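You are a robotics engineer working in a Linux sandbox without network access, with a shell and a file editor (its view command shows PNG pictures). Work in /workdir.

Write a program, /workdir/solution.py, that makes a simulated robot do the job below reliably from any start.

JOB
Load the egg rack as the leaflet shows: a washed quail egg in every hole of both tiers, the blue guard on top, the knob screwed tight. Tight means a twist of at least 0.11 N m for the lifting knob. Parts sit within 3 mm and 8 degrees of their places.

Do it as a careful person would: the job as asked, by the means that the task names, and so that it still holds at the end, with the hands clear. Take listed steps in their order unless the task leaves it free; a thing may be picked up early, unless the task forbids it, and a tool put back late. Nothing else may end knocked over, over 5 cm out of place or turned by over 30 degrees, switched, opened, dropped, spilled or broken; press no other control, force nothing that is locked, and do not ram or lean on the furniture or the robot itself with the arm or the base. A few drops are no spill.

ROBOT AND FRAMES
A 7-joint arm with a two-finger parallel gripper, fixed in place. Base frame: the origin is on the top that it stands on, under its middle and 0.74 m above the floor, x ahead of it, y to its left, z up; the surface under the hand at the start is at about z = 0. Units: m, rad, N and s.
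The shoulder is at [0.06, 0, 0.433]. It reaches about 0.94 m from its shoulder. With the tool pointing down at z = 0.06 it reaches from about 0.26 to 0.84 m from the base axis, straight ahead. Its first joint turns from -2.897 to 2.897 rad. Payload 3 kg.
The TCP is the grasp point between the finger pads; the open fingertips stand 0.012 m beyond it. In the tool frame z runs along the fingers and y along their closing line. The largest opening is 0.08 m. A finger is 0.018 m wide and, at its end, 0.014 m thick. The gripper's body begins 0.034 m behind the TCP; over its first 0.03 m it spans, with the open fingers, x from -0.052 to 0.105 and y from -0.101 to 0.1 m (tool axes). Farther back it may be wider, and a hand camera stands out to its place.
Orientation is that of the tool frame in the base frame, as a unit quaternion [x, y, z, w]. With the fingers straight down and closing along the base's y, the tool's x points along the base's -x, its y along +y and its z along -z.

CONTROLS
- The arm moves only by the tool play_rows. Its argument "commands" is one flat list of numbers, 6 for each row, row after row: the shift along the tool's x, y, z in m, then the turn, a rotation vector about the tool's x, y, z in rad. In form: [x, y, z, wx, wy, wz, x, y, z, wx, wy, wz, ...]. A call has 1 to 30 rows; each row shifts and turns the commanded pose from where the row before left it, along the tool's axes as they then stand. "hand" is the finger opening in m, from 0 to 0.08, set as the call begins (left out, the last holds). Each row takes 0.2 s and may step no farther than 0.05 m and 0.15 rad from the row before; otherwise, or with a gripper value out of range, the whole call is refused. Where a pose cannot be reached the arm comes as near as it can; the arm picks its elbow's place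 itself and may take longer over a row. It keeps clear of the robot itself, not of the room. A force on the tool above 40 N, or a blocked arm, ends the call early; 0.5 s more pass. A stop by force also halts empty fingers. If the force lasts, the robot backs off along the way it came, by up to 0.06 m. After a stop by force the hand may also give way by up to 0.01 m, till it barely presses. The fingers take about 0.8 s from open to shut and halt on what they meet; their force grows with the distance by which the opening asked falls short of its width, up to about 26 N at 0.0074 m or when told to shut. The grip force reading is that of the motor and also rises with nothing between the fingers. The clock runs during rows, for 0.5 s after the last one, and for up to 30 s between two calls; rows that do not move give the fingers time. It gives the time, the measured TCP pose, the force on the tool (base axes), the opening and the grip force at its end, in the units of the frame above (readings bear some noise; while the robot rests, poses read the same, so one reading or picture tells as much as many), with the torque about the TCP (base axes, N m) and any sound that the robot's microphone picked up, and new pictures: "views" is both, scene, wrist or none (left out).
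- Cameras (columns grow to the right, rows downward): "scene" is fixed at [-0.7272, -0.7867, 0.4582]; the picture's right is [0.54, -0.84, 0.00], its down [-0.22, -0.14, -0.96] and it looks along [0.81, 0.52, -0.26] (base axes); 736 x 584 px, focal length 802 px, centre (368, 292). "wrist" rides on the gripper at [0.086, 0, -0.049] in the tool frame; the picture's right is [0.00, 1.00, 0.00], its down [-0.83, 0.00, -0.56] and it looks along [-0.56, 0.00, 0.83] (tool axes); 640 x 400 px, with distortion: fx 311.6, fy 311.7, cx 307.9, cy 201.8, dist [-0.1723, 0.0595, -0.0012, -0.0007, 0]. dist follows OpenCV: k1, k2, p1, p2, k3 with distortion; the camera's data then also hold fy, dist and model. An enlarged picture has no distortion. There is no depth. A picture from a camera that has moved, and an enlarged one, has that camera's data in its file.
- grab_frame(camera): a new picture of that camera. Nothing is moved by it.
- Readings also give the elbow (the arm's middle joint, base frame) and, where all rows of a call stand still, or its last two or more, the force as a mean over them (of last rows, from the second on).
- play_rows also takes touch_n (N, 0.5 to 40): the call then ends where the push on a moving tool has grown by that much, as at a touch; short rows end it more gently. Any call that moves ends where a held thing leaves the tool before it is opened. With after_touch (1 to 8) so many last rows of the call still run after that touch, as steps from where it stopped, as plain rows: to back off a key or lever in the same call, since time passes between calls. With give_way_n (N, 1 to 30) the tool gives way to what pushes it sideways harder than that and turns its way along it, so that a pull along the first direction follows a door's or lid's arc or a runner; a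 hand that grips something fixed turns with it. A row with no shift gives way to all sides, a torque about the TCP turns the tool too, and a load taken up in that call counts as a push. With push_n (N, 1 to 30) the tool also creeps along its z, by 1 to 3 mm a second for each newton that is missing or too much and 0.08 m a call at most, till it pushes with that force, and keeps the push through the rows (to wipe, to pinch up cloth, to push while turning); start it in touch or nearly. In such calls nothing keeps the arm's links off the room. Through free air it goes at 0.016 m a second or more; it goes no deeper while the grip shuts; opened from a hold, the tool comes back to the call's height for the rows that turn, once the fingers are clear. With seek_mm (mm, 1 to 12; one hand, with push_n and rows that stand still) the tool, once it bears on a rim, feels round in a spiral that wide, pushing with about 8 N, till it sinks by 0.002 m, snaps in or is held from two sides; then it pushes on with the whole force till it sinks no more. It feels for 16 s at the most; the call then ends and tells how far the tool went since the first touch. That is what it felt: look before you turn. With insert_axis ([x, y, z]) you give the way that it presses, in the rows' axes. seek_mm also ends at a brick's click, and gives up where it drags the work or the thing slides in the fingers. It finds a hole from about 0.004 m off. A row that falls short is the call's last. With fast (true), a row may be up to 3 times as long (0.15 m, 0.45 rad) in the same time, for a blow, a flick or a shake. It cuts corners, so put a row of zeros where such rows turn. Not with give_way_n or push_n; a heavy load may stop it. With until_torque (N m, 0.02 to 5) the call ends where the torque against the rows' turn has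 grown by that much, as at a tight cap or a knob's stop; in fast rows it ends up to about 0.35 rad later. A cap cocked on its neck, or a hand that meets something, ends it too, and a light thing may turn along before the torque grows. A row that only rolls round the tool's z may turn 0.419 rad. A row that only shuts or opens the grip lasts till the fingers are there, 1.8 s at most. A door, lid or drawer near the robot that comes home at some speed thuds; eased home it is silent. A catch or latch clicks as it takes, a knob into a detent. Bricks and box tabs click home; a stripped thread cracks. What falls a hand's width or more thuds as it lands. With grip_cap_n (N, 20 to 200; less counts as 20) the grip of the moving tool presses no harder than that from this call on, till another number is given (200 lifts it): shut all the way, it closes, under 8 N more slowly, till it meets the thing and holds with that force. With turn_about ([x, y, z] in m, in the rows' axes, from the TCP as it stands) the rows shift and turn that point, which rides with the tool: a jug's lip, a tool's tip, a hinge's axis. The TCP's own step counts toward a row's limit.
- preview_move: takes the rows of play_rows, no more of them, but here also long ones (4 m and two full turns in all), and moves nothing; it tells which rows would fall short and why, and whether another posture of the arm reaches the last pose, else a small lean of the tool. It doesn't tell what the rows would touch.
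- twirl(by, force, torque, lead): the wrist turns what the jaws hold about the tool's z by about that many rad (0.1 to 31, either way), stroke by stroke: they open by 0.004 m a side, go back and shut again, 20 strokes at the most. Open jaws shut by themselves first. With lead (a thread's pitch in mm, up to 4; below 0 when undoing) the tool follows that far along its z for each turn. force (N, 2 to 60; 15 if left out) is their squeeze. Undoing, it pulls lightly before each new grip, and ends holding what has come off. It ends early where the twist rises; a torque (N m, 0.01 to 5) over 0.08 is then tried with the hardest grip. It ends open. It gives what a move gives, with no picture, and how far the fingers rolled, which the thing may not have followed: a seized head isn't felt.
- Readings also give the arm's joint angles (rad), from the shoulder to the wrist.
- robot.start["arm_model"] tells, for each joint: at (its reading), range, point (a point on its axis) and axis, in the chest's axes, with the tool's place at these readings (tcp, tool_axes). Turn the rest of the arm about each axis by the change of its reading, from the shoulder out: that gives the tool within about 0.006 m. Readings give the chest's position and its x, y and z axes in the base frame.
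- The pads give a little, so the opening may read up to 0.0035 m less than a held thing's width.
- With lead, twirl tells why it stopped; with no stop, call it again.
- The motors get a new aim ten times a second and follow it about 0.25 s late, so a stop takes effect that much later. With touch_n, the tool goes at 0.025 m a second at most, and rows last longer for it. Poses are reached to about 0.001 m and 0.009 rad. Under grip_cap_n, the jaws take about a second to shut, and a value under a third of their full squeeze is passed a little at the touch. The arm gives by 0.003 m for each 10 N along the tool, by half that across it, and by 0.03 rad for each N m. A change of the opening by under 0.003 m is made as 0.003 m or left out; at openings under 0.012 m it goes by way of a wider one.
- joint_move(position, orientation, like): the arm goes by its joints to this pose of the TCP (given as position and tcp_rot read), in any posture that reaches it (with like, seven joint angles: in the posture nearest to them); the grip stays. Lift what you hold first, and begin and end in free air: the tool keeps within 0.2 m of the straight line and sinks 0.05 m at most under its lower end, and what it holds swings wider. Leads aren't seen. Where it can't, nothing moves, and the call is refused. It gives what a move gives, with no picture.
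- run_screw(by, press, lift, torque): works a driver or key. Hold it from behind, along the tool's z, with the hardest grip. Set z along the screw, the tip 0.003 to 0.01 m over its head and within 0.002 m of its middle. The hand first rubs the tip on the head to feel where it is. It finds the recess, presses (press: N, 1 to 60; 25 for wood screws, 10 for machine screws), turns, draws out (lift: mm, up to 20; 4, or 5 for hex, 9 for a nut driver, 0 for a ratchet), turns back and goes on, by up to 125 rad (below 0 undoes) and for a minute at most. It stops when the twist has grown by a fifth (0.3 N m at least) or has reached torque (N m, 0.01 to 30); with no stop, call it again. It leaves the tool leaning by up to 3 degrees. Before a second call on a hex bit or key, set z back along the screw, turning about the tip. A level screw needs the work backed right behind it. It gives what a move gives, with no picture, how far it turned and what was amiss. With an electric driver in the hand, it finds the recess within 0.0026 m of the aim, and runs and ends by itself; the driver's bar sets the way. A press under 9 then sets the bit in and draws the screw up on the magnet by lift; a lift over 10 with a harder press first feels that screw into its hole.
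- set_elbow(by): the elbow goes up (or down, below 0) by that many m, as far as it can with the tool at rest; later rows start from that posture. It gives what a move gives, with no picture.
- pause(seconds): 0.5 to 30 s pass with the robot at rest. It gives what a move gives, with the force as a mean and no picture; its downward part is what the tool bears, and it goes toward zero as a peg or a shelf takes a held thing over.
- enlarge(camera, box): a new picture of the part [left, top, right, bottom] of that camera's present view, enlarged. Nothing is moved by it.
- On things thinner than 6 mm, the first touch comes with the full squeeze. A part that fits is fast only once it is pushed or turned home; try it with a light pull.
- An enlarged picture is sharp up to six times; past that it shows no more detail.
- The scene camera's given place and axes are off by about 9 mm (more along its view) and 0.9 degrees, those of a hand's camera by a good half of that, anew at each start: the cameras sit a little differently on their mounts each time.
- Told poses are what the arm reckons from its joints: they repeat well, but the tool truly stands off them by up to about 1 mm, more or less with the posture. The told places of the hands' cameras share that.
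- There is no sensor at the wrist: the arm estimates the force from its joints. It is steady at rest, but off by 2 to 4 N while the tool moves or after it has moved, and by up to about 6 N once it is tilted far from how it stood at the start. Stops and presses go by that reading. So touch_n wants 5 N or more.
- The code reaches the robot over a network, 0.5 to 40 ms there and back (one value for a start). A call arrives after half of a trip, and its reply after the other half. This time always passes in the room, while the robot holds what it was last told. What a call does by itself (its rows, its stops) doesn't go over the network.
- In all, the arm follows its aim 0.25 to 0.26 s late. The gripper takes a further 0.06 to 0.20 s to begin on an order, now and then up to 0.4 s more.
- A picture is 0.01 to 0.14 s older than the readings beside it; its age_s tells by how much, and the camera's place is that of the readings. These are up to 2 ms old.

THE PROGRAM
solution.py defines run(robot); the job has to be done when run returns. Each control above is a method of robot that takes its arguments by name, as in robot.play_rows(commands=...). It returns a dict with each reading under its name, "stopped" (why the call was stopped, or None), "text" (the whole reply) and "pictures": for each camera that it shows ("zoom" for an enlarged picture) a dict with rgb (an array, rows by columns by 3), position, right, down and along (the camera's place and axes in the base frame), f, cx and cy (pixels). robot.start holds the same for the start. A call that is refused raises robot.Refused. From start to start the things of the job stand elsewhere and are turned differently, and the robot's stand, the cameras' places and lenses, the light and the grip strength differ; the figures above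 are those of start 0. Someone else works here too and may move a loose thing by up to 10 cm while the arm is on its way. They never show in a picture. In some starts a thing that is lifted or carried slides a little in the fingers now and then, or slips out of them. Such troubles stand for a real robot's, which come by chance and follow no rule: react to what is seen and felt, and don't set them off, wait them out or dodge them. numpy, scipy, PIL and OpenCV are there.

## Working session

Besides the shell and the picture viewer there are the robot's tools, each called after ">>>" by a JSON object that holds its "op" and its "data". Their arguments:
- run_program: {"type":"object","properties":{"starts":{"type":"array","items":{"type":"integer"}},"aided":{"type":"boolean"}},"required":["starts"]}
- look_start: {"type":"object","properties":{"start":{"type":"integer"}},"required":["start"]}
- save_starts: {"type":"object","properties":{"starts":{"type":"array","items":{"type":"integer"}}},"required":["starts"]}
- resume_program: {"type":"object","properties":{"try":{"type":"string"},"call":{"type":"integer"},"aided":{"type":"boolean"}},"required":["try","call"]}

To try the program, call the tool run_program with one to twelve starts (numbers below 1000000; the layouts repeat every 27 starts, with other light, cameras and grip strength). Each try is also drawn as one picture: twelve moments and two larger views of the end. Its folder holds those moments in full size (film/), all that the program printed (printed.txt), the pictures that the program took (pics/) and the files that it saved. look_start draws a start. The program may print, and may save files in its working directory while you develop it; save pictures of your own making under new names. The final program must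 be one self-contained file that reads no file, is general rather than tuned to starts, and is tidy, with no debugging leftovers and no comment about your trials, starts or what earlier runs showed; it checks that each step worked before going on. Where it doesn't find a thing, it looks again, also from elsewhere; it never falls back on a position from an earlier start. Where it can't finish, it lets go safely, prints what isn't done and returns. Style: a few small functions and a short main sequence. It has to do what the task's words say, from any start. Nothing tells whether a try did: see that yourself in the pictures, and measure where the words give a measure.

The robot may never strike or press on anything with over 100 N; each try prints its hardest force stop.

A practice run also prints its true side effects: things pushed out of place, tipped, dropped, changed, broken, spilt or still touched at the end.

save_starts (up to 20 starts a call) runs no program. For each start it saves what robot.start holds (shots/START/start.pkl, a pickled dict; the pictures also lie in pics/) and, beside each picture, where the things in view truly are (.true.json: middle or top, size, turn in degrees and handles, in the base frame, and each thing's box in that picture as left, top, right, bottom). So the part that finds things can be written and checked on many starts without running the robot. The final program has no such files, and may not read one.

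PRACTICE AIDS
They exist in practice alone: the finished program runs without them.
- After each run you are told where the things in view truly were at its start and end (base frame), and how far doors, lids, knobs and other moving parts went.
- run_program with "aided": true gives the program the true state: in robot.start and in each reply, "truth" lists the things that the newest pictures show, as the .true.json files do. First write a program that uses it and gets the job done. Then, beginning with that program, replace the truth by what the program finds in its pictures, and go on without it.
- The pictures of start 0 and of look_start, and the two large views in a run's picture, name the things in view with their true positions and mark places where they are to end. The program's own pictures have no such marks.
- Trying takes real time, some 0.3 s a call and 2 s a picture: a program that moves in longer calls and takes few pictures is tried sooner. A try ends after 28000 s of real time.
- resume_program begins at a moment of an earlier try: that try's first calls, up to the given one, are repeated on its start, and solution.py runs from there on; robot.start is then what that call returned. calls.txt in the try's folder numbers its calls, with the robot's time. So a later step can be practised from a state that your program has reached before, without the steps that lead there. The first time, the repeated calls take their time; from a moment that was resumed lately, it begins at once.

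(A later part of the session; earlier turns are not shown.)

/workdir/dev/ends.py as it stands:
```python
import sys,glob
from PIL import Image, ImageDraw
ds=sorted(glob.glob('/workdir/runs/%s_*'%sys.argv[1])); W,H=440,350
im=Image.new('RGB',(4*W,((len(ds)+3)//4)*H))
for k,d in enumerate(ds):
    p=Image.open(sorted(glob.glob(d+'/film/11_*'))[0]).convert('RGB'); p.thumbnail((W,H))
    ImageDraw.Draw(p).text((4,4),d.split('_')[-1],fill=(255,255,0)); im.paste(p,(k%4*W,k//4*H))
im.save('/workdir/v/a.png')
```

View /workdir/v/a.png

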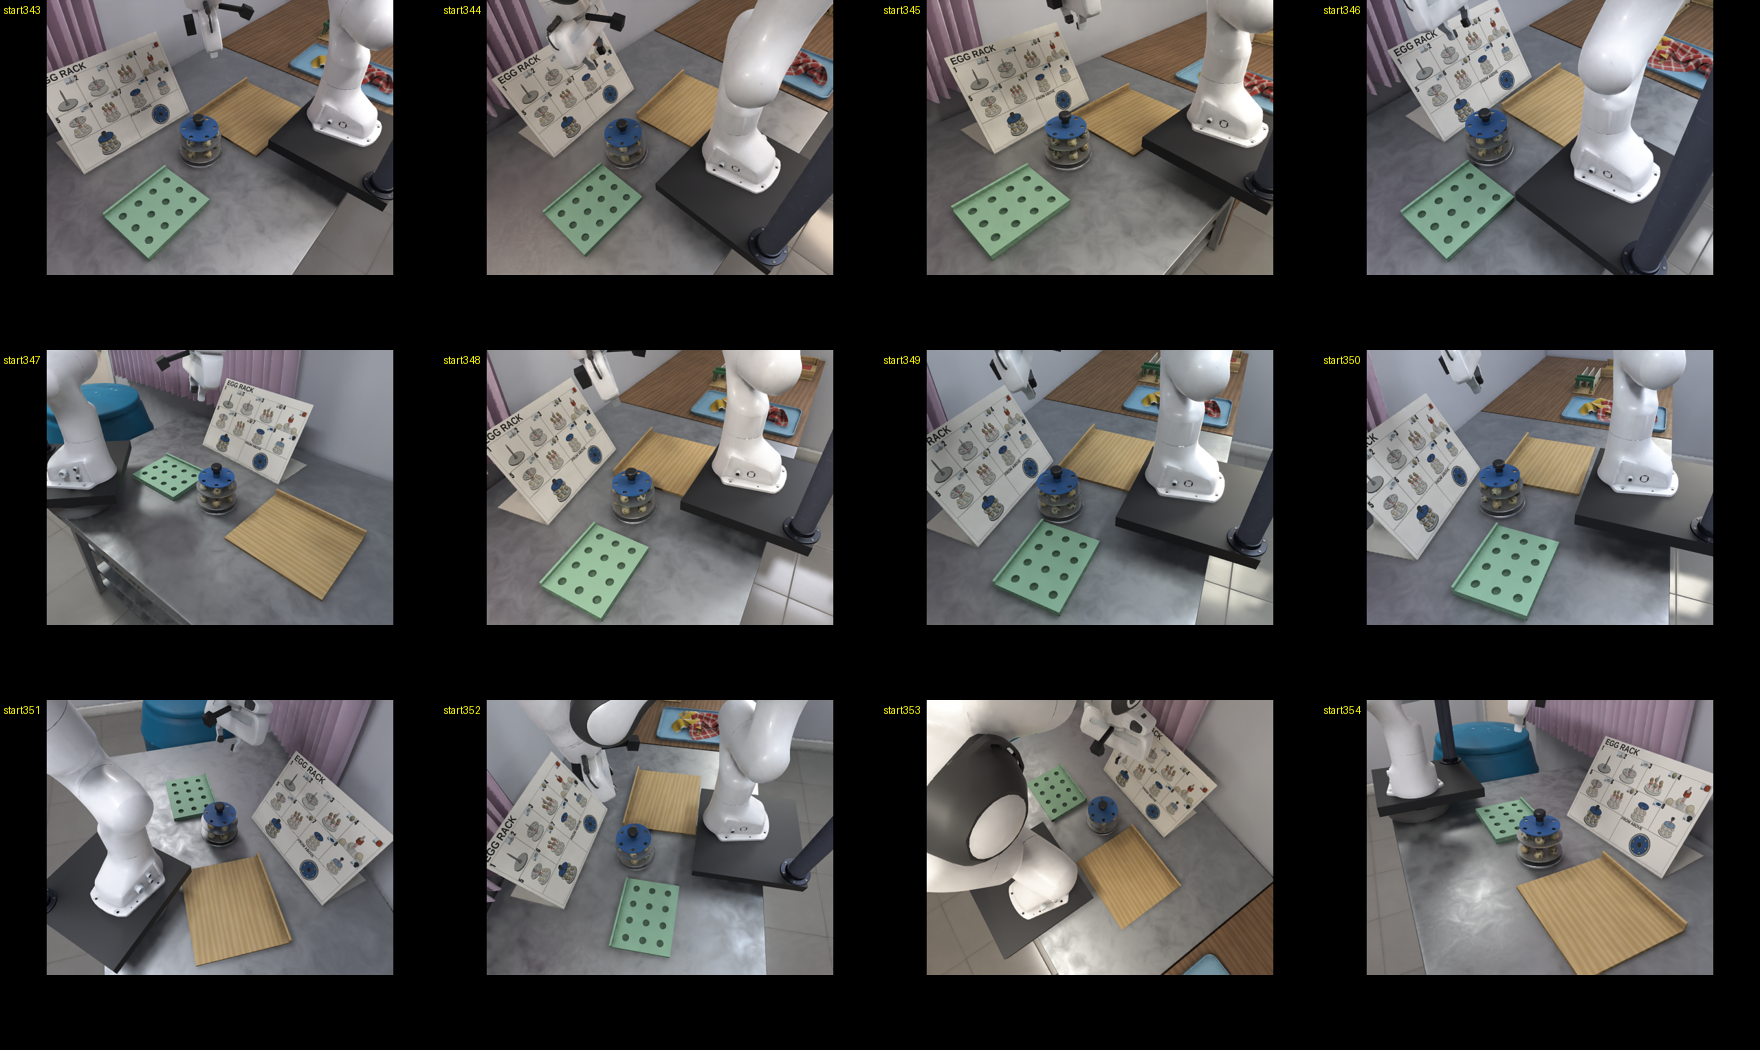

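View /workdir/runs/075_start351/film.png

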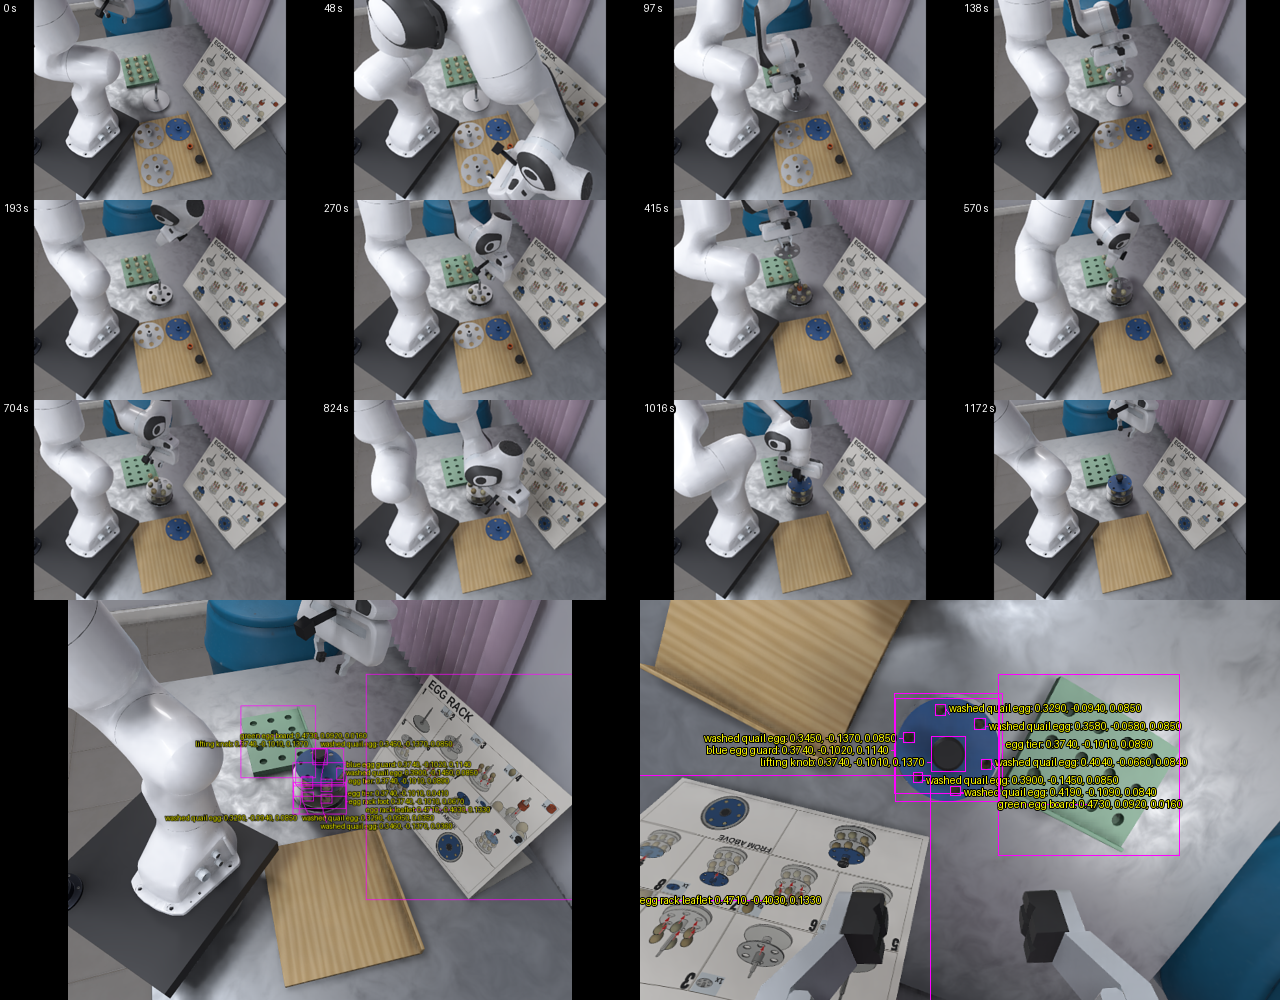

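```bash
cd /workdir && ls runs/075_start343 | head; head -5 runs/075_start343/calls.txt | cut -c1-300; for d in runs/075_*; do echo "$d $(grep -c -i 'left the tool' $d/calls.txt) $(grep -c -i 'thud' $d/calls.txt) $(grep -c -i 'stopped' $d/calls.txt)"; done; tail -12 runs/075_start343/calls.txt | cut -c1-250
```

```text
calls.txt
film
film.png
pics
printed.txt
solution.py
1 1.7 s play_rows
2 3.8 s joint_move
3 4.8 s pause
4 4.8 s grab_frame
5 6.7 s joint_move
runs/075_start343 0 0 0
runs/075_start344 0 0 0
runs/075_start345 0 0 0
runs/075_start346 0 0 0
runs/075_start347 0 0 0
runs/075_start348 0 0 0
runs/075_start349 0 0 0
runs/075_start350 0 0 0
runs/075_start351 0 0 0
runs/075_start352 0 0 0
runs/075_start353 0 0 0
runs/075_start354 0 0 0
822 1077.1 s play_rows
823 1078.1 s pause
824 1078.1 s enlarge
825 1079.5 s joint_move
826 1080.5 s pause
827 1080.5 s enlarge
828 1082.6 s joint_move
829 1083.6 s pause
830 1083.6 s enlarge
831 1085.1 s joint_move
832 1086.1 s pause
833 1086.1 s grab_frame
```

>>> {"op": "run_program", "data": {"starts": [355,356,357,358,359,360,361,362,363,364,365,366], "aided": false}}

```text
start 355: the program ran to its end; ended at 1218 s after 899 calls; force stops 0; side effects: none; picture: runs/076_start355/film.png
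truly, at the start (base frame, m): egg rack foot middle [0.348, -0.081, 0.067], turned -145.0 degrees; egg tier middle [0.15, -0.176, 0.027], turned -137.0 degrees; washed quail egg middle [0.489, 0.186, 0.03], turned -135.0 degrees; washed quail egg middle [0.453, 0.15, 0.03], turned -45.0 degrees; washed quail egg middle [0.416, 0.113, 0.03], turned 45.0 degrees; washed quail egg middle [0.379, 0.076, 0.03], turned 135.0 degrees; washed quail egg middle [0.526, 0.15, 0.03], turned -135.0 degrees; washed quail egg middle [0.489, 0.113, 0.03], turned -45.0 degrees; egg tier middle [0.034, -0.286, 0.027], turned -137.0 degrees; washed quail egg middle [0.453, 0.076, 0.03], turned 45.0 degrees; washed quail egg middle [0.416, 0.04, 0.03], turned 135.0 degrees; washed quail egg middle [0.563, 0.113, 0.03], turned -135.0 degrees; washed quail egg middle [0.526, 0.076, 0.03], turned -45.0 degrees; washed quail egg middle [0.489, 0.04, 0.03], turned 45.0 degrees; washed quail egg middle [0.452, 0.003, 0.03], turned 135.0 degrees; orange spacer middle [0.15, -0.338, 0.018], turned -134.0 degrees
truly, at the end (base frame, m): egg rack foot middle [0.373, -0.088, 0.067], turned -146.0 degrees; egg tier middle [0.373, -0.088, 0.089], turned -86.0 degrees; washed quail egg middle [0.331, -0.068, 0.084], turned 180.0 degrees; washed quail egg middle [0.412, -0.064, 0.035], turned -93.0 degrees; washed quail egg middle [0.371, -0.043, 0.036], turned 65.0 degrees; washed quail egg middle [0.332, -0.068, 0.036], turned -135.0 degrees; egg tier middle [0.373, -0.089, 0.041], turned -87.0 degrees; washed quail egg middle [0.335, -0.114, 0.084], turned -54.0 degrees; washed quail egg middle [0.37, -0.042, 0.084], turned -98.0 degrees; washed quail egg middle [0.376, -0.134, 0.084],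 turned -48.0 degrees; washed quail egg middle [0.411, -0.063, 0.084], turned 41.0 degrees; washed quail egg middle [0.414, -0.109, 0.084], turned 172.0 degrees; blue egg guard middle [0.373, -0.088, 0.114], turned -147.0 degrees; lifting knob middle [0.373, -0.088, 0.137], turned -39.0 degrees; egg rack leaflet middle [0.567, -0.311, 0.133], turned -131.0 degrees; green egg board middle [0.473, 0.093, 0.016], turned -135.0 degrees
The rack is loaded and its knob is tight.

start 356: the program ran to its end; ended at 1049 s after 783 calls; force stops 0; side effects: none; picture: runs/076_start356/film.png
truly, at the start (base frame, m): egg rack foot middle [0.338, -0.142, 0.067], turned -146.0 degrees; egg tier middle [0.141, -0.216, 0.027], turned -141.0 degrees; washed quail egg middle [0.454, 0.151, 0.03], turned -135.0 degrees; washed quail egg middle [0.417, 0.114, 0.03], turned -45.0 degrees; washed quail egg middle [0.381, 0.078, 0.03], turned 45.0 degrees; washed quail egg middle [0.344, 0.041, 0.03], turned 135.0 degrees; washed quail egg middle [0.491, 0.114, 0.03], turned -135.0 degrees; washed quail egg middle [0.454, 0.078, 0.03], turned -45.0 degrees; egg tier middle [0.017, -0.317, 0.027], turned -141.0 degrees; washed quail egg middle [0.417, 0.041, 0.03], turned 45.0 degrees; washed quail egg middle [0.38, 0.004, 0.03], turned 135.0 degrees; washed quail egg middle [0.527, 0.078, 0.03], turned -135.0 degrees; washed quail egg middle [0.491, 0.041, 0.03], turned -45.0 degrees; washed quail egg middle [0.454, 0.004, 0.03], turned 45.0 degrees; washed quail egg middle [0.417, -0.033, 0.03], turned 135.0 degrees; orange spacer middle [0.126, -0.406, 0.018], turned -138.0 degrees
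truly, at the end (base frame, m): egg rack foot middle [0.338, -0.141, 0.067], turned -147.0 degrees; egg tier middle [0.338, -0.141, 0.089], turned -148.0 degrees; washed quail egg middle [0.376, -0.116, 0.036], turned -162.0 degrees; washed quail egg middle [0.298, -0.12, 0.084], turned 155.0 degrees; washed quail egg middle [0.299, -0.165, 0.084], turned 22.0 degrees; egg tier middle [0.338, -0.142, 0.041], turned 34.0 degrees; washed quail egg middle [0.297, -0.122, 0.036], turned -114.0 degrees; washed quail egg middle [0.334, -0.096, 0.036], turned -163.0 degrees; washed quail egg middle [0.377, -0.117, 0.084], turned -115.0 degrees; washed quail egg middle [0.34, -0.188, 0.085], turned -35.0 degrees; washed quail egg middle [0.337, -0.095, 0.084], turned 117.0 degrees; washed quail egg middle [0.379, -0.163, 0.085], turned -176.0 degrees; blue egg guard middle [0.338, -0.141, 0.114], turned -147.0 degrees; lifting knob middle [0.338, -0.141, 0.137], turned 49.0 degrees; egg rack leaflet middle [0.456, -0.392, 0.133], turned -136.0 degrees; green egg board middle [0.439, 0.057, 0.016], turned -135.0 degrees
The rack is loaded and its knob is tight.

start 357: the program ran to its end; ended at 1113 s after 855 calls; force stops 0; side effects: none; picture: runs/076_start357/film.png
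truly, at the start (base frame, m): egg rack foot middle [0.382, 0.089, 0.067], turned 91.0 degrees; egg tier middle [0.253, -0.092, 0.027], turned -89.0 degrees; washed quail egg middle [0.214, 0.378, 0.03], turned -90.0 degrees; washed quail egg middle [0.214, 0.326, 0.03], turned 0.0 degrees; washed quail egg middle [0.214, 0.274, 0.03], turned 90.0 degrees; washed quail egg middle [0.214, 0.222, 0.03], turned 180.0 degrees; washed quail egg middle [0.266, 0.378, 0.03], turned -90.0 degrees; washed quail egg middle [0.266, 0.326, 0.03], turned 0.0 degrees; egg tier middle [0.255, -0.252, 0.027], turned -89.0 degrees; washed quail egg middle [0.266, 0.274, 0.03], turned 90.0 degrees; washed quail egg middle [0.266, 0.222, 0.03], turned 180.0 degrees; washed quail egg middle [0.318, 0.378, 0.03], turned -90.0 degrees; washed quail egg middle [0.318, 0.326, 0.03], turned 0.0 degrees; washed quail egg middle [0.318, 0.274, 0.03], turned 90.0 degrees; washed quail egg middle [0.318, 0.222, 0.03], turned 180.0 degrees; orange spacer middle [0.375, -0.193, 0.018], turned -1.0 degrees
truly, at the end (base frame, m): egg rack foot middle [0.349, 0.097, 0.067], turned 88.0 degrees; egg tier middle [0.349, 0.097, 0.089], turned -93.0 degrees; washed quail egg middle [0.31, 0.122, 0.036], turned 40.0 degrees; washed quail egg middle [0.346, 0.051, 0.085], turned -35.0 degrees; washed quail egg middle [0.351, 0.143, 0.085], turned 159.0 degrees; washed quail egg middle [0.309, 0.076, 0.035], turned 33.0 degrees; washed quail egg middle [0.351, 0.143, 0.035], turned -6.0 degrees; egg tier middle [0.349, 0.097, 0.041], turned -92.0 degrees; washed quail egg middle [0.39, 0.118, 0.036], turned 9.0 degrees; washed quail egg middle [0.308, 0.076, 0.085], turned 146.0 degrees; washed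 quail egg middle [0.31, 0.122, 0.085], turned 97.0 degrees; washed quail egg middle [0.387, 0.072, 0.085], turned 109.0 degrees; washed quail egg middle [0.39, 0.117, 0.084], turned 119.0 degrees; blue egg guard middle [0.349, 0.097, 0.114], turned -93.0 degrees; lifting knob middle [0.349, 0.097, 0.137], turned 35.0 degrees; egg rack leaflet middle [0.616, 0.135, 0.133], turned -80.0 degrees
The rack is loaded and its knob is tight.

start 358: the program ran to its end; ended at 1019 s after 779 calls; force stops 0; side effects: none; picture: runs/076_start358/film.png
truly, at the start (base frame, m): egg rack foot middle [0.347, 0.12, 0.067], turned -80.0 degrees; egg tier middle [0.254, -0.071, 0.027], turned -92.0 degrees; washed quail egg middle [0.214, 0.428, 0.03], turned -90.0 degrees; washed quail egg middle [0.214, 0.376, 0.03], turned 0.0 degrees; washed quail egg middle [0.214, 0.324, 0.03], turned 90.0 degrees; washed quail egg middle [0.214, 0.272, 0.03], turned 180.0 degrees; washed quail egg middle [0.266, 0.428, 0.03], turned -90.0 degrees; washed quail egg middle [0.266, 0.376, 0.03], turned 0.0 degrees; egg tier middle [0.247, -0.23, 0.027], turned -92.0 degrees; washed quail egg middle [0.266, 0.324, 0.03], turned 90.0 degrees; washed quail egg middle [0.266, 0.272, 0.03], turned 180.0 degrees; washed quail egg middle [0.318, 0.428, 0.03], turned -90.0 degrees; washed quail egg middle [0.318, 0.376, 0.03], turned 0.0 degrees; washed quail egg middle [0.318, 0.324, 0.03], turned 90.0 degrees; washed quail egg middle [0.318, 0.272, 0.03], turned 180.0 degrees; orange spacer middle [0.41, -0.281, 0.018], turned 116.0 degrees
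truly, at the end (base frame, m): egg rack foot middle [0.346, 0.12, 0.067], turned -80.0 degrees; egg tier middle [0.347, 0.12, 0.089], turned -20.0 degrees; washed quail egg middle [0.355, 0.075, 0.084], turned 65.0 degrees; washed quail egg middle [0.303, 0.136, 0.036], turned 13.0 degrees; egg tier middle [0.346, 0.12, 0.041], turned 39.0 degrees; washed quail egg middle [0.339, 0.166, 0.036], turned 101.0 degrees; washed quail egg middle [0.312, 0.091, 0.084], turned 12.0 degrees; washed quail egg middle [0.39, 0.105, 0.084], turned -67.0 degrees; washed quail egg middle [0.303, 0.136, 0.084], turned 108.0 degrees; washed quail egg middle [0.338, 0.166, 0.085], turned 142.0 degrees; washed quail egg middle [0.382, 0.15, 0.085], turned 0.0 degrees; blue egg guard middle [0.347, 0.12, 0.114], turned -20.0 degrees; lifting knob middle [0.346, 0.12, 0.137], turned -23.0 degrees; egg rack leaflet middle [0.589, 0.14, 0.133], turned -90.0 degrees; green egg board middle [0.271, 0.349, 0.016], turned -90.0 degrees
The rack is loaded and its knob is tight.

start 359: the program ran to its end; ended at 1153 s after 907 calls; force stops 0; side effects: none; picture: runs/076_start359/film.png
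truly, at the start (base frame, m): egg rack foot middle [0.327, -0.157, 0.067], turned 135.0 degrees; egg tier middle [0.131, -0.214, 0.027], turned -141.0 degrees; washed quail egg middle [0.458, 0.152, 0.03], turned -136.0 degrees; washed quail egg middle [0.421, 0.116, 0.03], turned -46.0 degrees; washed quail egg middle [0.383, 0.08, 0.03], turned 44.0 degrees; washed quail egg middle [0.345, 0.044, 0.03], turned 134.0 degrees; washed quail egg middle [0.494, 0.115, 0.03], turned -136.0 degrees; washed quail egg middle [0.457, 0.079, 0.03], turned -46.0 degrees; egg tier middle [0.007, -0.315, 0.027], turned -141.0 degrees; washed quail egg middle [0.419, 0.043, 0.03], turned 44.0 degrees; washed quail egg middle [0.382, 0.007, 0.03], turned 134.0 degrees; washed quail egg middle [0.53, 0.078, 0.03], turned -136.0 degrees; washed quail egg middle [0.493, 0.041, 0.03], turned -46.0 degrees; washed quail egg middle [0.455, 0.006, 0.03], turned 44.0 degrees; washed quail egg middle [0.418, -0.031, 0.03], turned 134.0 degrees; orange spacer middle [0.116, -0.414, 0.018], turned 19.0 degrees
truly, at the end (base frame, m): egg rack foot middle [0.327, -0.156, 0.067], turned 135.0 degrees; egg tier middle [0.327, -0.156, 0.089], turned -45.0 degrees; washed quail egg middle [0.283, -0.168, 0.084], turned -9.0 degrees; washed quail egg middle [0.339, -0.112, 0.035], turned -99.0 degrees; washed quail egg middle [0.295, -0.123, 0.036], turned 136.0 degrees; egg tier middle [0.327, -0.156, 0.041], turned -46.0 degrees; washed quail egg middle [0.372, -0.145, 0.036], turned 15.0 degrees; washed quail egg middle [0.294, -0.124, 0.084], turned -103.0 degrees; washed quail egg middle [0.339, -0.112, 0.085], turned -76.0 degrees; washed quail egg middle [0.315, -0.201, 0.085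], turned -74.0 degrees; washed quail egg middle [0.371, -0.144, 0.085], turned 67.0 degrees; washed quail egg middle [0.359, -0.189, 0.084], turned -141.0 degrees; blue egg guard middle [0.327, -0.156, 0.114], turned -106.0 degrees; lifting knob middle [0.327, -0.156, 0.137], turned 55.0 degrees; egg rack leaflet middle [0.553, -0.274, 0.133], turned -137.0 degrees; green egg board middle [0.44, 0.058, 0.016], turned -136.0 degrees
The rack is loaded and its knob is tight.

start 360: the program ran to its end; ended at 1053 s after 786 calls; force stops 0; side effects: none; picture: runs/076_start360/film.png
truly, at the start (base frame, m): egg rack foot middle [0.376, -0.063, 0.067], turned -135.0 degrees; egg tier middle [0.213, -0.148, 0.027], turned -138.0 degrees; washed quail egg middle [0.527, 0.225, 0.03], turned -136.0 degrees; washed quail egg middle [0.49, 0.189, 0.03], turned -46.0 degrees; washed quail egg middle [0.453, 0.153, 0.03], turned 44.0 degrees; washed quail egg middle [0.416, 0.117, 0.03], turned 134.0 degrees; washed quail egg middle [0.564, 0.188, 0.03], turned -136.0 degrees; washed quail egg middle [0.526, 0.152, 0.03], turned -46.0 degrees; egg tier middle [0.094, -0.255, 0.027], turned -138.0 degrees; washed quail egg middle [0.489, 0.116, 0.03], turned 44.0 degrees; washed quail egg middle [0.452, 0.08, 0.03], turned 134.0 degrees; washed quail egg middle [0.6, 0.151, 0.03], turned -136.0 degrees; washed quail egg middle [0.563, 0.115, 0.03], turned -46.0 degrees; washed quail egg middle [0.526, 0.079, 0.03], turned 44.0 degrees; washed quail egg middle [0.488, 0.042, 0.03], turned 134.0 degrees; orange spacer middle [0.233, -0.306, 0.018], turned -82.0 degrees
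truly, at the end (base frame, m): egg rack foot middle [0.375, -0.063, 0.067], turned -135.0 degrees; egg tier middle [0.375, -0.064, 0.089], turned -136.0 degrees; washed quail egg middle [0.408, -0.031, 0.035], turned -34.0 degrees; washed quail egg middle [0.331, -0.051, 0.036], turned -123.0 degrees; washed quail egg middle [0.342, -0.096, 0.084], turned 177.0 degrees; washed quail egg middle [0.331, -0.051, 0.085], turned 65.0 degrees; egg tier middle [0.375, -0.063, 0.041], turned -76.0 degrees; washed quail egg middle [0.364, -0.018, 0.035], turned 94.0 degrees; washed quail egg middle [0.42, -0.076, 0.036], turned -156.0 degrees; washed quail egg middle [0.408, -0.032, 0.084], turned -147.0 degrees; washed quail egg middle [0.42, -0.076, 0.084], turned -3.0 degrees; washed quail egg middle [0.364, -0.019, 0.084], turned 172.0 degrees; washed quail egg middle [0.386, -0.108, 0.084], turned 126.0 degrees; blue egg guard middle [0.375, -0.063, 0.114], turned -136.0 degrees; lifting knob middle [0.375, -0.063, 0.137], turned 43.0 degrees; egg rack leaflet middle [0.67, -0.188, 0.133], turned -131.0 degrees
The rack is loaded and its knob is tight.

start 361: the program ran to its end; ended at 1268 s after 950 calls; force stops 0; side effects: none; picture: runs/076_start361/film.png
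truly, at the start (base frame, m): egg rack foot middle [0.385, 0.13, 0.067], turned 22.0 degrees; egg tier middle [0.228, -0.074, 0.027], turned -94.0 degrees; washed quail egg middle [0.214, 0.428, 0.03], turned -90.0 degrees; washed quail egg middle [0.214, 0.376, 0.03], turned 0.0 degrees; washed quail egg middle [0.214, 0.324, 0.03], turned 90.0 degrees; washed quail egg middle [0.214, 0.272, 0.03], turned 180.0 degrees; washed quail egg middle [0.266, 0.428, 0.03], turned -90.0 degrees; washed quail egg middle [0.266, 0.376, 0.03], turned 0.0 degrees; egg tier middle [0.217, -0.234, 0.027], turned -94.0 degrees; washed quail egg middle [0.266, 0.324, 0.03], turned 90.0 degrees; washed quail egg middle [0.266, 0.272, 0.03], turned 180.0 degrees; washed quail egg middle [0.318, 0.428, 0.03], turned -90.0 degrees; washed quail egg middle [0.318, 0.376, 0.03], turned 0.0 degrees; washed quail egg middle [0.318, 0.324, 0.03], turned 90.0 degrees; washed quail egg middle [0.318, 0.272, 0.03], turned 180.0 degrees; orange spacer middle [0.404, -0.219, 0.018], turned 19.0 degrees
truly, at the end (base frame, m): egg rack foot middle [0.384, 0.13, 0.067], turned 25.0 degrees; egg tier middle [0.385, 0.129, 0.041], turned -39.0 degrees; washed quail egg middle [0.421, 0.101, 0.035], turned -45.0 degrees; washed quail egg middle [0.378, 0.084, 0.036], turned -17.0 degrees; washed quail egg middle [0.379, 0.084, 0.085], turned 46.0 degrees; egg tier middle [0.385, 0.129, 0.089], turned 83.0 degrees; washed quail egg middle [0.342, 0.113, 0.036], turned 128.0 degrees; washed quail egg middle [0.342, 0.111, 0.084], turned -66.0 degrees; washed quail egg middle [0.421, 0.102, 0.084], turned -103.0 degrees; washed quail egg middle [0.348, 0.157, 0.085], turned 52.0 degrees; washed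 quail egg middle [0.39, 0.175, 0.084], turned 120.0 degrees; washed quail egg middle [0.427, 0.148, 0.084], turned -146.0 degrees; blue egg guard middle [0.385, 0.13, 0.114], turned -37.0 degrees; lifting knob middle [0.384, 0.13, 0.137], turned 141.0 degrees; egg rack leaflet middle [0.619, 0.086, 0.133], turned -86.0 degrees; green egg board middle [0.27, 0.35, 0.016], turned -90.0 degrees
The rack is loaded and its knob is tight.

start 362: the program ran to its end; ended at 1158 s after 856 calls; force stops 0; side effects: none; picture: runs/076_start362/film.png
truly, at the start (base frame, m): egg rack foot middle [0.339, -0.14, 0.067], turned -33.0 degrees; egg tier middle [0.134, -0.2, 0.027], turned -141.0 degrees; washed quail egg middle [0.454, 0.151, 0.03], turned -135.0 degrees; washed quail egg middle [0.417, 0.114, 0.03], turned -45.0 degrees; washed quail egg middle [0.381, 0.078, 0.03], turned 45.0 degrees; washed quail egg middle [0.344, 0.041, 0.03], turned 135.0 degrees; washed quail egg middle [0.491, 0.114, 0.03], turned -135.0 degrees; washed quail egg middle [0.454, 0.078, 0.03], turned -45.0 degrees; egg tier middle [0.01, -0.301, 0.027], turned -141.0 degrees; washed quail egg middle [0.417, 0.041, 0.03], turned 45.0 degrees; washed quail egg middle [0.38, 0.004, 0.03], turned 135.0 degrees; washed quail egg middle [0.527, 0.078, 0.03], turned -135.0 degrees; washed quail egg middle [0.491, 0.041, 0.03], turned -45.0 degrees; washed quail egg middle [0.454, 0.004, 0.03], turned 45.0 degrees; washed quail egg middle [0.417, -0.032, 0.03], turned 135.0 degrees; orange spacer middle [0.125, -0.352, 0.018], turned 159.0 degrees
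truly, at the end (base frame, m): egg rack foot middle [0.339, -0.14, 0.067], turned -31.0 degrees; egg tier middle [0.339, -0.14, 0.089], turned -92.0 degrees; washed quail egg middle [0.378, -0.165, 0.035], turned -21.0 degrees; washed quail egg middle [0.3, -0.116, 0.085], turned -23.0 degrees; washed quail egg middle [0.3, -0.115, 0.035], turned 65.0 degrees; washed quail egg middle [0.379, -0.119, 0.036], turned -44.0 degrees; egg tier middle [0.339, -0.14, 0.041], turned -152.0 degrees; washed quail egg middle [0.341, -0.094, 0.035], turned 68.0 degrees; washed quail egg middle [0.299, -0.162, 0.085], turned 116.0 degrees; washed quail egg middle [0.38, -0.119, 0.085], turned -126.0 degrees; washed quail egg middle [0.338, -0.186, 0.084], turned -9.0 degrees; washed quail egg middle [0.341, -0.094, 0.085], turned 117.0 degrees; washed quail egg middle [0.378, -0.165, 0.085], turned 177.0 degrees; blue egg guard middle [0.339, -0.14, 0.114], turned -153.0 degrees; lifting knob middle [0.339, -0.14, 0.137], turned -161.0 degrees; egg rack leaflet middle [0.528, -0.327, 0.133], turned -134.0 degrees
The rack is loaded and its knob is tight.

start 363: the program ran to its end; ended at 951 s after 704 calls; force stops 0; side effects: none; picture: runs/076_start363/film.png
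truly, at the start (base frame, m): egg rack foot middle [0.275, 0.331, 0.067], turned -91.0 degrees; egg tier middle [0.238, 0.121, 0.027], turned -85.0 degrees; washed quail egg middle [0.214, 0.628, 0.03], turned -90.0 degrees; washed quail egg middle [0.214, 0.576, 0.03], turned 0.0 degrees; washed quail egg middle [0.214, 0.524, 0.03], turned 90.0 degrees; washed quail egg middle [0.214, 0.472, 0.03], turned 180.0 degrees; washed quail egg middle [0.266, 0.628, 0.03], turned -90.0 degrees; washed quail egg middle [0.266, 0.576, 0.03], turned 0.0 degrees; egg tier middle [0.252, -0.038, 0.027], turned -85.0 degrees; washed quail egg middle [0.266, 0.524, 0.03], turned 90.0 degrees; washed quail egg middle [0.266, 0.472, 0.03], turned 180.0 degrees; washed quail egg middle [0.318, 0.628, 0.03], turned -90.0 degrees; washed quail egg middle [0.318, 0.576, 0.03], turned 0.0 degrees; washed quail egg middle [0.318, 0.524, 0.03], turned 90.0 degrees; washed quail egg middle [0.318, 0.472, 0.03], turned 180.0 degrees; orange spacer middle [0.35, -0.071, 0.018], turned 101.0 degrees
truly, at the end (base frame, m): egg rack foot middle [0.275, 0.331, 0.067], turned -92.0 degrees; egg tier middle [0.276, 0.331, 0.089], turned -92.0 degrees; washed quail egg middle [0.235, 0.31, 0.084], turned 83.0 degrees; washed quail egg middle [0.235, 0.309, 0.036], turned -149.0 degrees; washed quail egg middle [0.274, 0.285, 0.085], turned 6.0 degrees; washed quail egg middle [0.277, 0.377, 0.035], turned 3.0 degrees; egg tier middle [0.276, 0.331, 0.041], turned -32.0 degrees; washed quail egg middle [0.237, 0.355, 0.035], turned 143.0 degrees; washed quail egg middle [0.316, 0.352, 0.084], turned -60.0 degrees; washed quail egg middle [0.278, 0.377, 0.084], turned 36.0 degrees; washed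 quail egg middle [0.237, 0.356, 0.085], turned 41.0 degrees; washed quail egg middle [0.314, 0.306, 0.084], turned 169.0 degrees; blue egg guard middle [0.276, 0.331, 0.114], turned -32.0 degrees; lifting knob middle [0.275, 0.331, 0.137], turned -37.0 degrees; green egg board middle [0.269, 0.551, 0.016], turned -90.0 degrees
The rack is loaded and its knob is tight.

start 364: the program ran to its end; ended at 1233 s after 964 calls; force stops 0; side effects: none; picture: runs/076_start364/film.png
truly, at the start (base frame, m): egg rack foot middle [0.518, 0.083, 0.067], turned -146.0 degrees; egg tier middle [0.319, 0.008, 0.027], turned -132.0 degrees; washed quail egg middle [0.666, 0.363, 0.03], turned -135.0 degrees; washed quail egg middle [0.629, 0.326, 0.03], turned -45.0 degrees; washed quail egg middle [0.593, 0.29, 0.03], turned 45.0 degrees; washed quail egg middle [0.556, 0.253, 0.03], turned 135.0 degrees; washed quail egg middle [0.703, 0.326, 0.03], turned -135.0 degrees; washed quail egg middle [0.666, 0.29, 0.03], turned -45.0 degrees; egg tier middle [0.212, -0.111, 0.027], turned -132.0 degrees; washed quail egg middle [0.629, 0.253, 0.03], turned 45.0 degrees; washed quail egg middle [0.593, 0.216, 0.03], turned 135.0 degrees; washed quail egg middle [0.74, 0.29, 0.03], turned -135.0 degrees; washed quail egg middle [0.703, 0.253, 0.03], turned -45.0 degrees; washed quail egg middle [0.666, 0.216, 0.03], turned 45.0 degrees; washed quail egg middle [0.629, 0.18, 0.03], turned 135.0 degrees; orange spacer middle [0.359, -0.204, 0.018], turned -20.0 degrees
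truly, at the end (base frame, m): egg rack foot middle [0.519, 0.083, 0.067], turned -146.0 degrees; egg tier middle [0.519, 0.083, 0.041], turned -87.0 degrees; washed quail egg middle [0.479, 0.058, 0.084], turned -142.0 degrees; washed quail egg middle [0.557, 0.108, 0.035], turned -92.0 degrees; washed quail egg middle [0.478, 0.104, 0.036], turned 156.0 degrees; washed quail egg middle [0.52, 0.037, 0.085], turned -152.0 degrees; washed quail egg middle [0.516, 0.129, 0.035], turned -3.0 degrees; egg tier middle [0.518, 0.083, 0.089], turned -88.0 degrees; washed quail egg middle [0.559, 0.062, 0.084], turned 134.0 degrees; washed quail egg middle [0.517, 0.129, 0.084], turned 35.0 degrees; washed quail egg middle [0.477, 0.104, 0.085], turned -153.0 degrees; washed quail egg middle [0.557, 0.108, 0.085], turned 117.0 degrees; blue egg guard middle [0.519, 0.083, 0.114], turned -86.0 degrees; lifting knob middle [0.519, 0.083, 0.137], turned -123.0 degrees; tier board middle [0.314, -0.095, 0.016], turned -132.0 degrees; egg rack leaflet middle [0.677, -0.217, 0.133], turned -128.0 degrees
The rack is loaded and its knob is tight.

start 365: the program ran to its end; ended at 960 s after 734 calls; force stops 0; side effects: none; picture: runs/076_start365/film.png
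truly, at the start (base frame, m): egg rack foot middle [0.37, 0.11, 0.067], turned -7.0 degrees; egg tier middle [0.225, -0.078, 0.027], turned -92.0 degrees; washed quail egg middle [0.214, 0.428, 0.03], turned -90.0 degrees; washed quail egg middle [0.214, 0.376, 0.03], turned 0.0 degrees; washed quail egg middle [0.214, 0.324, 0.03], turned 90.0 degrees; washed quail egg middle [0.214, 0.272, 0.03], turned 180.0 degrees; washed quail egg middle [0.266, 0.428, 0.03], turned -90.0 degrees; washed quail egg middle [0.266, 0.376, 0.03], turned 0.0 degrees; egg tier middle [0.221, -0.238, 0.027], turned -92.0 degrees; washed quail egg middle [0.266, 0.324, 0.03], turned 90.0 degrees; washed quail egg middle [0.266, 0.272, 0.03], turned 180.0 degrees; washed quail egg middle [0.318, 0.428, 0.03], turned -90.0 degrees; washed quail egg middle [0.318, 0.376, 0.03], turned 0.0 degrees; washed quail egg middle [0.318, 0.324, 0.03], turned 90.0 degrees; washed quail egg middle [0.318, 0.272, 0.03], turned 180.0 degrees; orange spacer middle [0.336, -0.192, 0.018], turned -43.0 degrees
truly, at the end (base frame, m): egg rack foot middle [0.369, 0.11, 0.067], turned -6.0 degrees; egg tier middle [0.369, 0.11, 0.089], turned -7.0 degrees; washed quail egg middle [0.345, 0.072, 0.036], turned 105.0 degrees; washed quail egg middle [0.349, 0.151, 0.036], turned 23.0 degrees; washed quail egg middle [0.394, 0.149, 0.035], turned 50.0 degrees; washed quail egg middle [0.341, 0.074, 0.084], turned 28.0 degrees; washed quail egg middle [0.324, 0.113, 0.036], turned -2.0 degrees; egg tier middle [0.369, 0.11, 0.041], turned 57.0 degrees; washed quail egg middle [0.416, 0.108, 0.036], turned 72.0 degrees; washed quail egg middle [0.324, 0.116, 0.085], turned -98.0 degrees; washed quail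 egg middle [0.387, 0.068, 0.084], turned -110.0 degrees; washed quail egg middle [0.351, 0.153, 0.085], turned 60.0 degrees; washed quail egg middle [0.397, 0.147, 0.084], turned 81.0 degrees; washed quail egg middle [0.415, 0.105, 0.085], turned -171.0 degrees; blue egg guard middle [0.369, 0.11, 0.114], turned -66.0 degrees; lifting knob middle [0.369, 0.11, 0.137], turned -88.0 degrees
The rack is loaded and its knob is tight.

start 366: the program ran to its end; ended at 1172 s after 899 calls; force stops 0; side effects: none; picture: runs/076_start366/film.png
truly, at the start (base frame, m): egg rack foot middle [0.316, -0.14, 0.067], turned -122.0 degrees; egg tier middle [0.13, -0.205, 0.027], turned -135.0 degrees; washed quail egg middle [0.454, 0.151, 0.03], turned -135.0 degrees; washed quail egg middle [0.417, 0.114, 0.03], turned -45.0 degrees; washed quail egg middle [0.381, 0.078, 0.03], turned 45.0 degrees; washed quail egg middle [0.344, 0.041, 0.03], turned 135.0 degrees; washed quail egg middle [0.491, 0.114, 0.03], turned -135.0 degrees; washed quail egg middle [0.454, 0.078, 0.03], turned -45.0 degrees; egg tier middle [0.018, -0.319, 0.027], turned -135.0 degrees; washed quail egg middle [0.417, 0.041, 0.03], turned 45.0 degrees; washed quail egg middle [0.38, 0.004, 0.03], turned 135.0 degrees; washed quail egg middle [0.527, 0.078, 0.03], turned -135.0 degrees; washed quail egg middle [0.491, 0.041, 0.03], turned -45.0 degrees; washed quail egg middle [0.454, 0.004, 0.03], turned 45.0 degrees; washed quail egg middle [0.417, -0.033, 0.03], turned 135.0 degrees; orange spacer middle [0.099, -0.486, 0.018], turned -26.0 degrees
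truly, at the end (base frame, m): egg rack foot middle [0.339, -0.166, 0.067], turned -123.0 degrees; egg tier middle [0.339, -0.166, 0.089], turned -63.0 degrees; washed quail egg middle [0.293, -0.163, 0.036], turned 78.0 degrees; washed quail egg middle [0.385, -0.17, 0.035], turned -115.0 degrees; washed quail egg middle [0.294, -0.164, 0.084], turned 19.0 degrees; washed quail egg middle [0.319, -0.125, 0.035], turned 19.0 degrees; egg tier middle [0.339, -0.166, 0.041], turned -64.0 degrees; washed quail egg middle [0.365, -0.128, 0.036], turned -82.0 degrees; washed quail egg middle [0.314, -0.205, 0.084], turned 62.0 degrees; washed quail egg middle [0.36, -0.207, 0.084], turned -72.0 degrees; washed quail egg middle [0.365, -0.128, 0.085], turned 6.0 degrees; washed quail egg middle [0.318, -0.125, 0.084], turned 152.0 degrees; washed quail egg middle [0.385, -0.169, 0.084], turned 25.0 degrees; blue egg guard middle [0.339, -0.166, 0.114], turned -123.0 degrees; lifting knob middle [0.339, -0.166, 0.137], turned -36.0 degrees; egg rack leaflet middle [0.608, -0.275, 0.133], turned -140.0 degrees
The rack is loaded and its knob is tight.
```

```bash
cd /workdir && python3 dev/ends.py 076; cmp solution.py dev/final_d.py && cmp solution.py runs/076_start366/solution.py && echo same; cat dev/check_end.py
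```

```text
same
import numpy as np
from scipy.spatial.transform import Rotation as R
def run(robot):
    T = robot.grab_frame(camera='scene')['truth'] + robot.grab_frame(camera='wrist')['truth']
    foot = next(t for t in T if t['name'] == 'egg rack foot'); c = np.array(foot['centre'])
    out = np.arctan2(c[1], c[0] - 0.06)
    home = robot.pause(seconds=0.5)
    for b in (-75, 75, -115, 115):
        yaw = out + np.radians(b)
        rot = R.from_rotvec([0, 0, yaw]) * R.from_rotvec([0, np.pi - 0.25, 0])
        pos = c + [0, 0, -0.02] - 0.52 * rot.apply([-0.56, 0, 0.83]) - rot.apply([0.086, 0, -0.049])
        try:
            robot.joint_move(position=pos.tolist(), orientation=rot.as_quat().tolist())
            T += robot.grab_frame(camera='wrist')['truth']
        except robot.Refused: pass
        eggs = {(int(t['centre'][2] > 0.06), int(round(np.degrees(np.arctan2(*(t['centre'] - c)[1::-1])) - foot['yaw']) / 60 + 12.5) % 6): t for t in T if 'quail' in t['name']}
        if len(eggs) == 12: break
    print('eggs seen', len(eggs), 'tilts', [eggs[k]['tilt'] for k in sorted(eggs)], 'radius mm', [round(1000 * float(f(np.linalg.norm((t['centre'] - c)[:2]) for t in eggs.values())), 1) for f in (min, max)])
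    print('others', {(t['name'][:12], t['centre'][2], t['tilt']) for t in T if any(w in t['name'] for w in ('egg tier', 'spacer', 'guard', 'knob'))})
```

View /workdir/v/a.png

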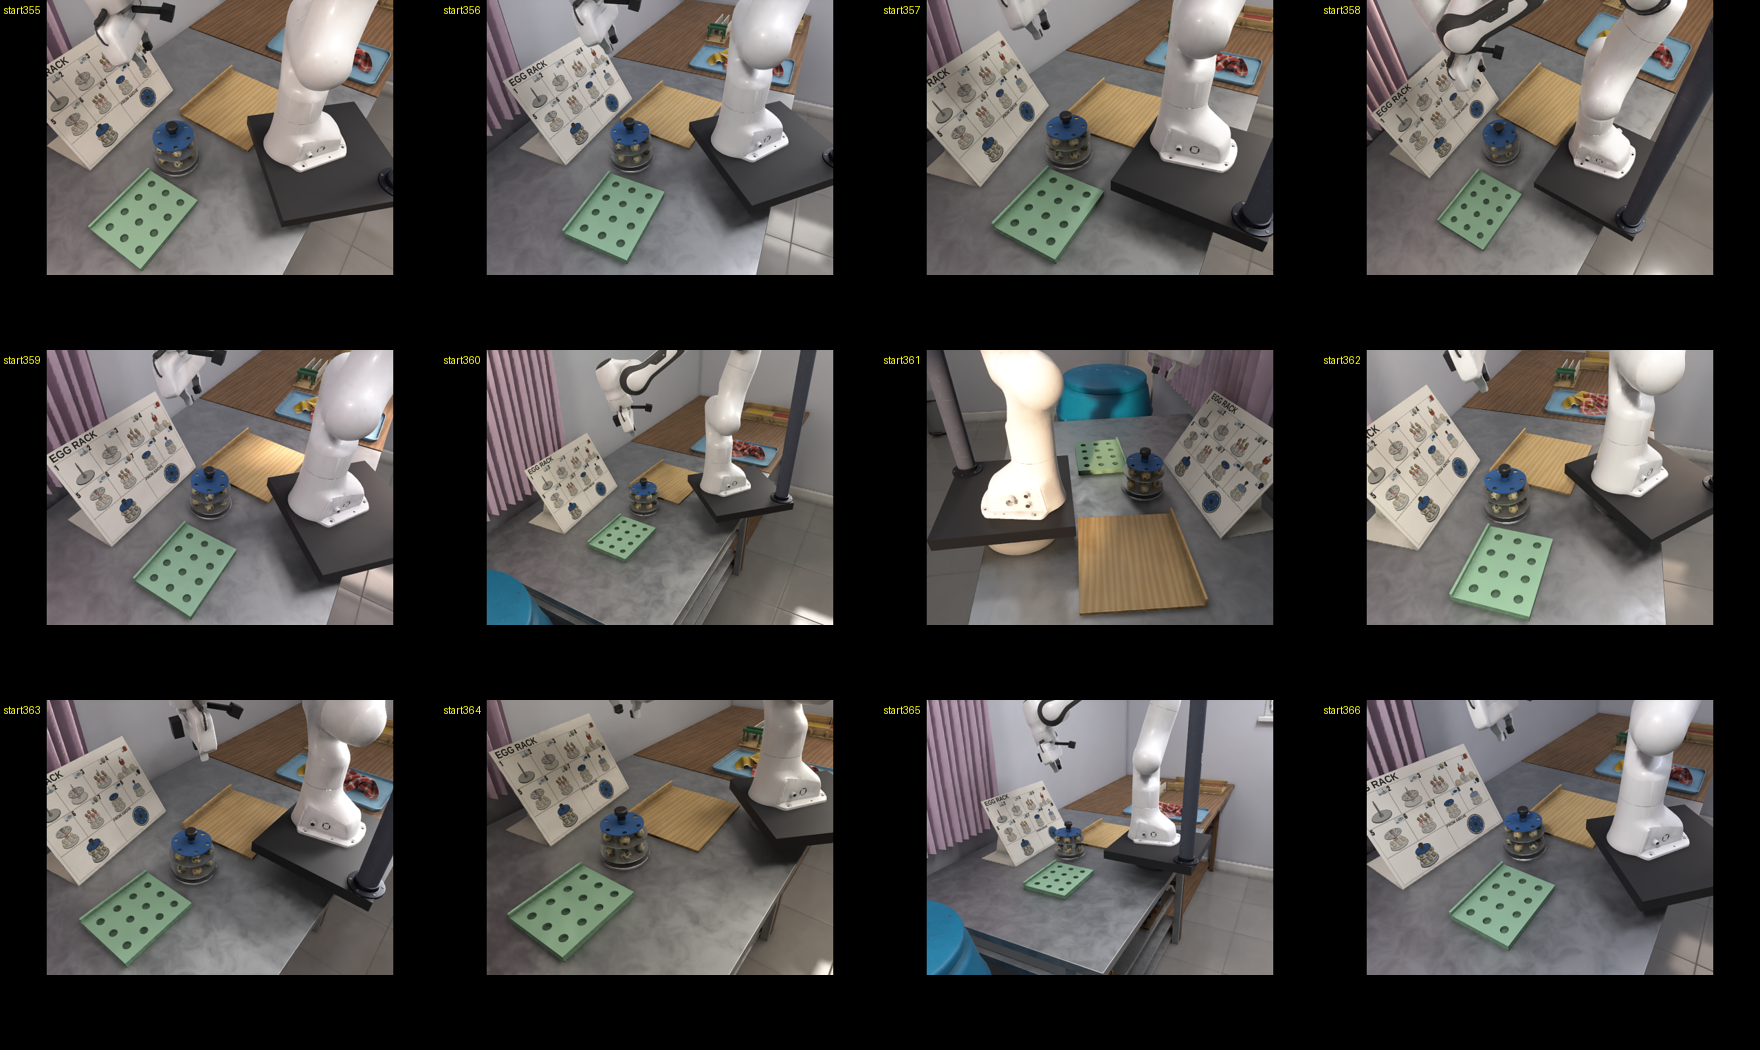

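```bash
cd /workdir && for d in runs/075_* runs/076_*; do echo "$d wide pictures: $(grep -c grab_frame $d/calls.txt)"; done; cp dev/check_end.py solution.py
```

```text
runs/075_start343 wide pictures: 10
runs/075_start344 wide pictures: 14
runs/075_start345 wide pictures: 10
runs/075_start346 wide pictures: 14
runs/075_start347 wide pictures: 10
runs/075_start348 wide pictures: 10
runs/075_start349 wide pictures: 11
runs/075_start350 wide pictures: 16
runs/075_start351 wide pictures: 11
runs/075_start352 wide pictures: 10
runs/075_start353 wide pictures: 11
runs/075_start354 wide pictures: 10
runs/076_start355 wide pictures: 14
runs/076_start356 wide pictures: 16
runs/076_start357 wide pictures: 15
runs/076_start358 wide pictures: 10
runs/076_start359 wide pictures: 10
runs/076_start360 wide pictures: 10
runs/076_start361 wide pictures: 13
runs/076_start362 wide pictures: 19
runs/076_start363 wide pictures: 10
runs/076_start364 wide pictures: 10
runs/076_start365 wide pictures: 10
runs/076_start366 wide pictures: 11
```

>>> {"op": "resume_program", "data": {"try": "076_start366", "call": 899, "aided": true}}

```text
refused: call: 1 to 898 in that try
```

>>> {"op": "resume_program", "data": {"try": "076_start366", "call": 898, "aided": true}}

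```text
start 366: the program ran to its end; ended at 1180 s after 7 calls; force stops 0; side effects: none; picture: runs/077_start366/film.png
truly, at the start (base frame, m): egg rack foot middle [0.316, -0.14, 0.067], turned -122.0 degrees; egg tier middle [0.13, -0.205, 0.027], turned -135.0 degrees; washed quail egg middle [0.454, 0.151, 0.03], turned -135.0 degrees; washed quail egg middle [0.417, 0.114, 0.03], turned -45.0 degrees; washed quail egg middle [0.381, 0.078, 0.03], turned 45.0 degrees; washed quail egg middle [0.344, 0.041, 0.03], turned 135.0 degrees; washed quail egg middle [0.491, 0.114, 0.03], turned -135.0 degrees; washed quail egg middle [0.454, 0.078, 0.03], turned -45.0 degrees; egg tier middle [0.018, -0.319, 0.027], turned -135.0 degrees; washed quail egg middle [0.417, 0.041, 0.03], turned 45.0 degrees; washed quail egg middle [0.38, 0.004, 0.03], turned 135.0 degrees; washed quail egg middle [0.527, 0.078, 0.03], turned -135.0 degrees; washed quail egg middle [0.491, 0.041, 0.03], turned -45.0 degrees; washed quail egg middle [0.454, 0.004, 0.03], turned 45.0 degrees; washed quail egg middle [0.417, -0.033, 0.03], turned 135.0 degrees; orange spacer middle [0.099, -0.486, 0.018], turned -26.0 degrees
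truly, at the end (base frame, m): egg rack foot middle [0.34, -0.166, 0.067], turned -121.0 degrees; egg tier middle [0.34, -0.166, 0.089], turned -62.0 degrees; washed quail egg middle [0.294, -0.164, 0.036], turned 80.0 degrees; washed quail egg middle [0.315, -0.205, 0.035], turned -117.0 degrees; washed quail egg middle [0.385, -0.169, 0.035], turned -113.0 degrees; washed quail egg middle [0.294, -0.165, 0.084], turned 21.0 degrees; washed quail egg middle [0.361, -0.207, 0.035], turned -119.0 degrees; washed quail egg middle [0.318, -0.125, 0.035], turned 21.0 degrees; egg tier middle [0.34, -0.166, 0.041], turned -62.0 degrees; washed quail egg middle [0.364, -0.128, 0.036], turned -81.0 degrees; washed quail egg middle [0.315, -0.205, 0.084], turned 63.0 degrees; washed quail egg middle [0.361, -0.207, 0.084], turned -69.0 degrees; washed quail egg middle [0.364, -0.127, 0.085], turned 7.0 degrees; washed quail egg middle [0.318, -0.126, 0.084], turned 153.0 degrees; washed quail egg middle [0.386, -0.168, 0.085], turned 27.0 degrees; blue egg guard middle [0.34, -0.166, 0.114], turned -120.0 degrees
eggs seen 12 tilts [1, 1, 3, 3, 1, 3, 6, 1, 0, 4, 2, 3] radius mm [44.9, 46.5]
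others {('egg tier', 0.041, 0), ('blue egg gua', 0.114, 0), ('egg tier', 0.089, 0), ('lifting knob', 0.137, 0)}
```

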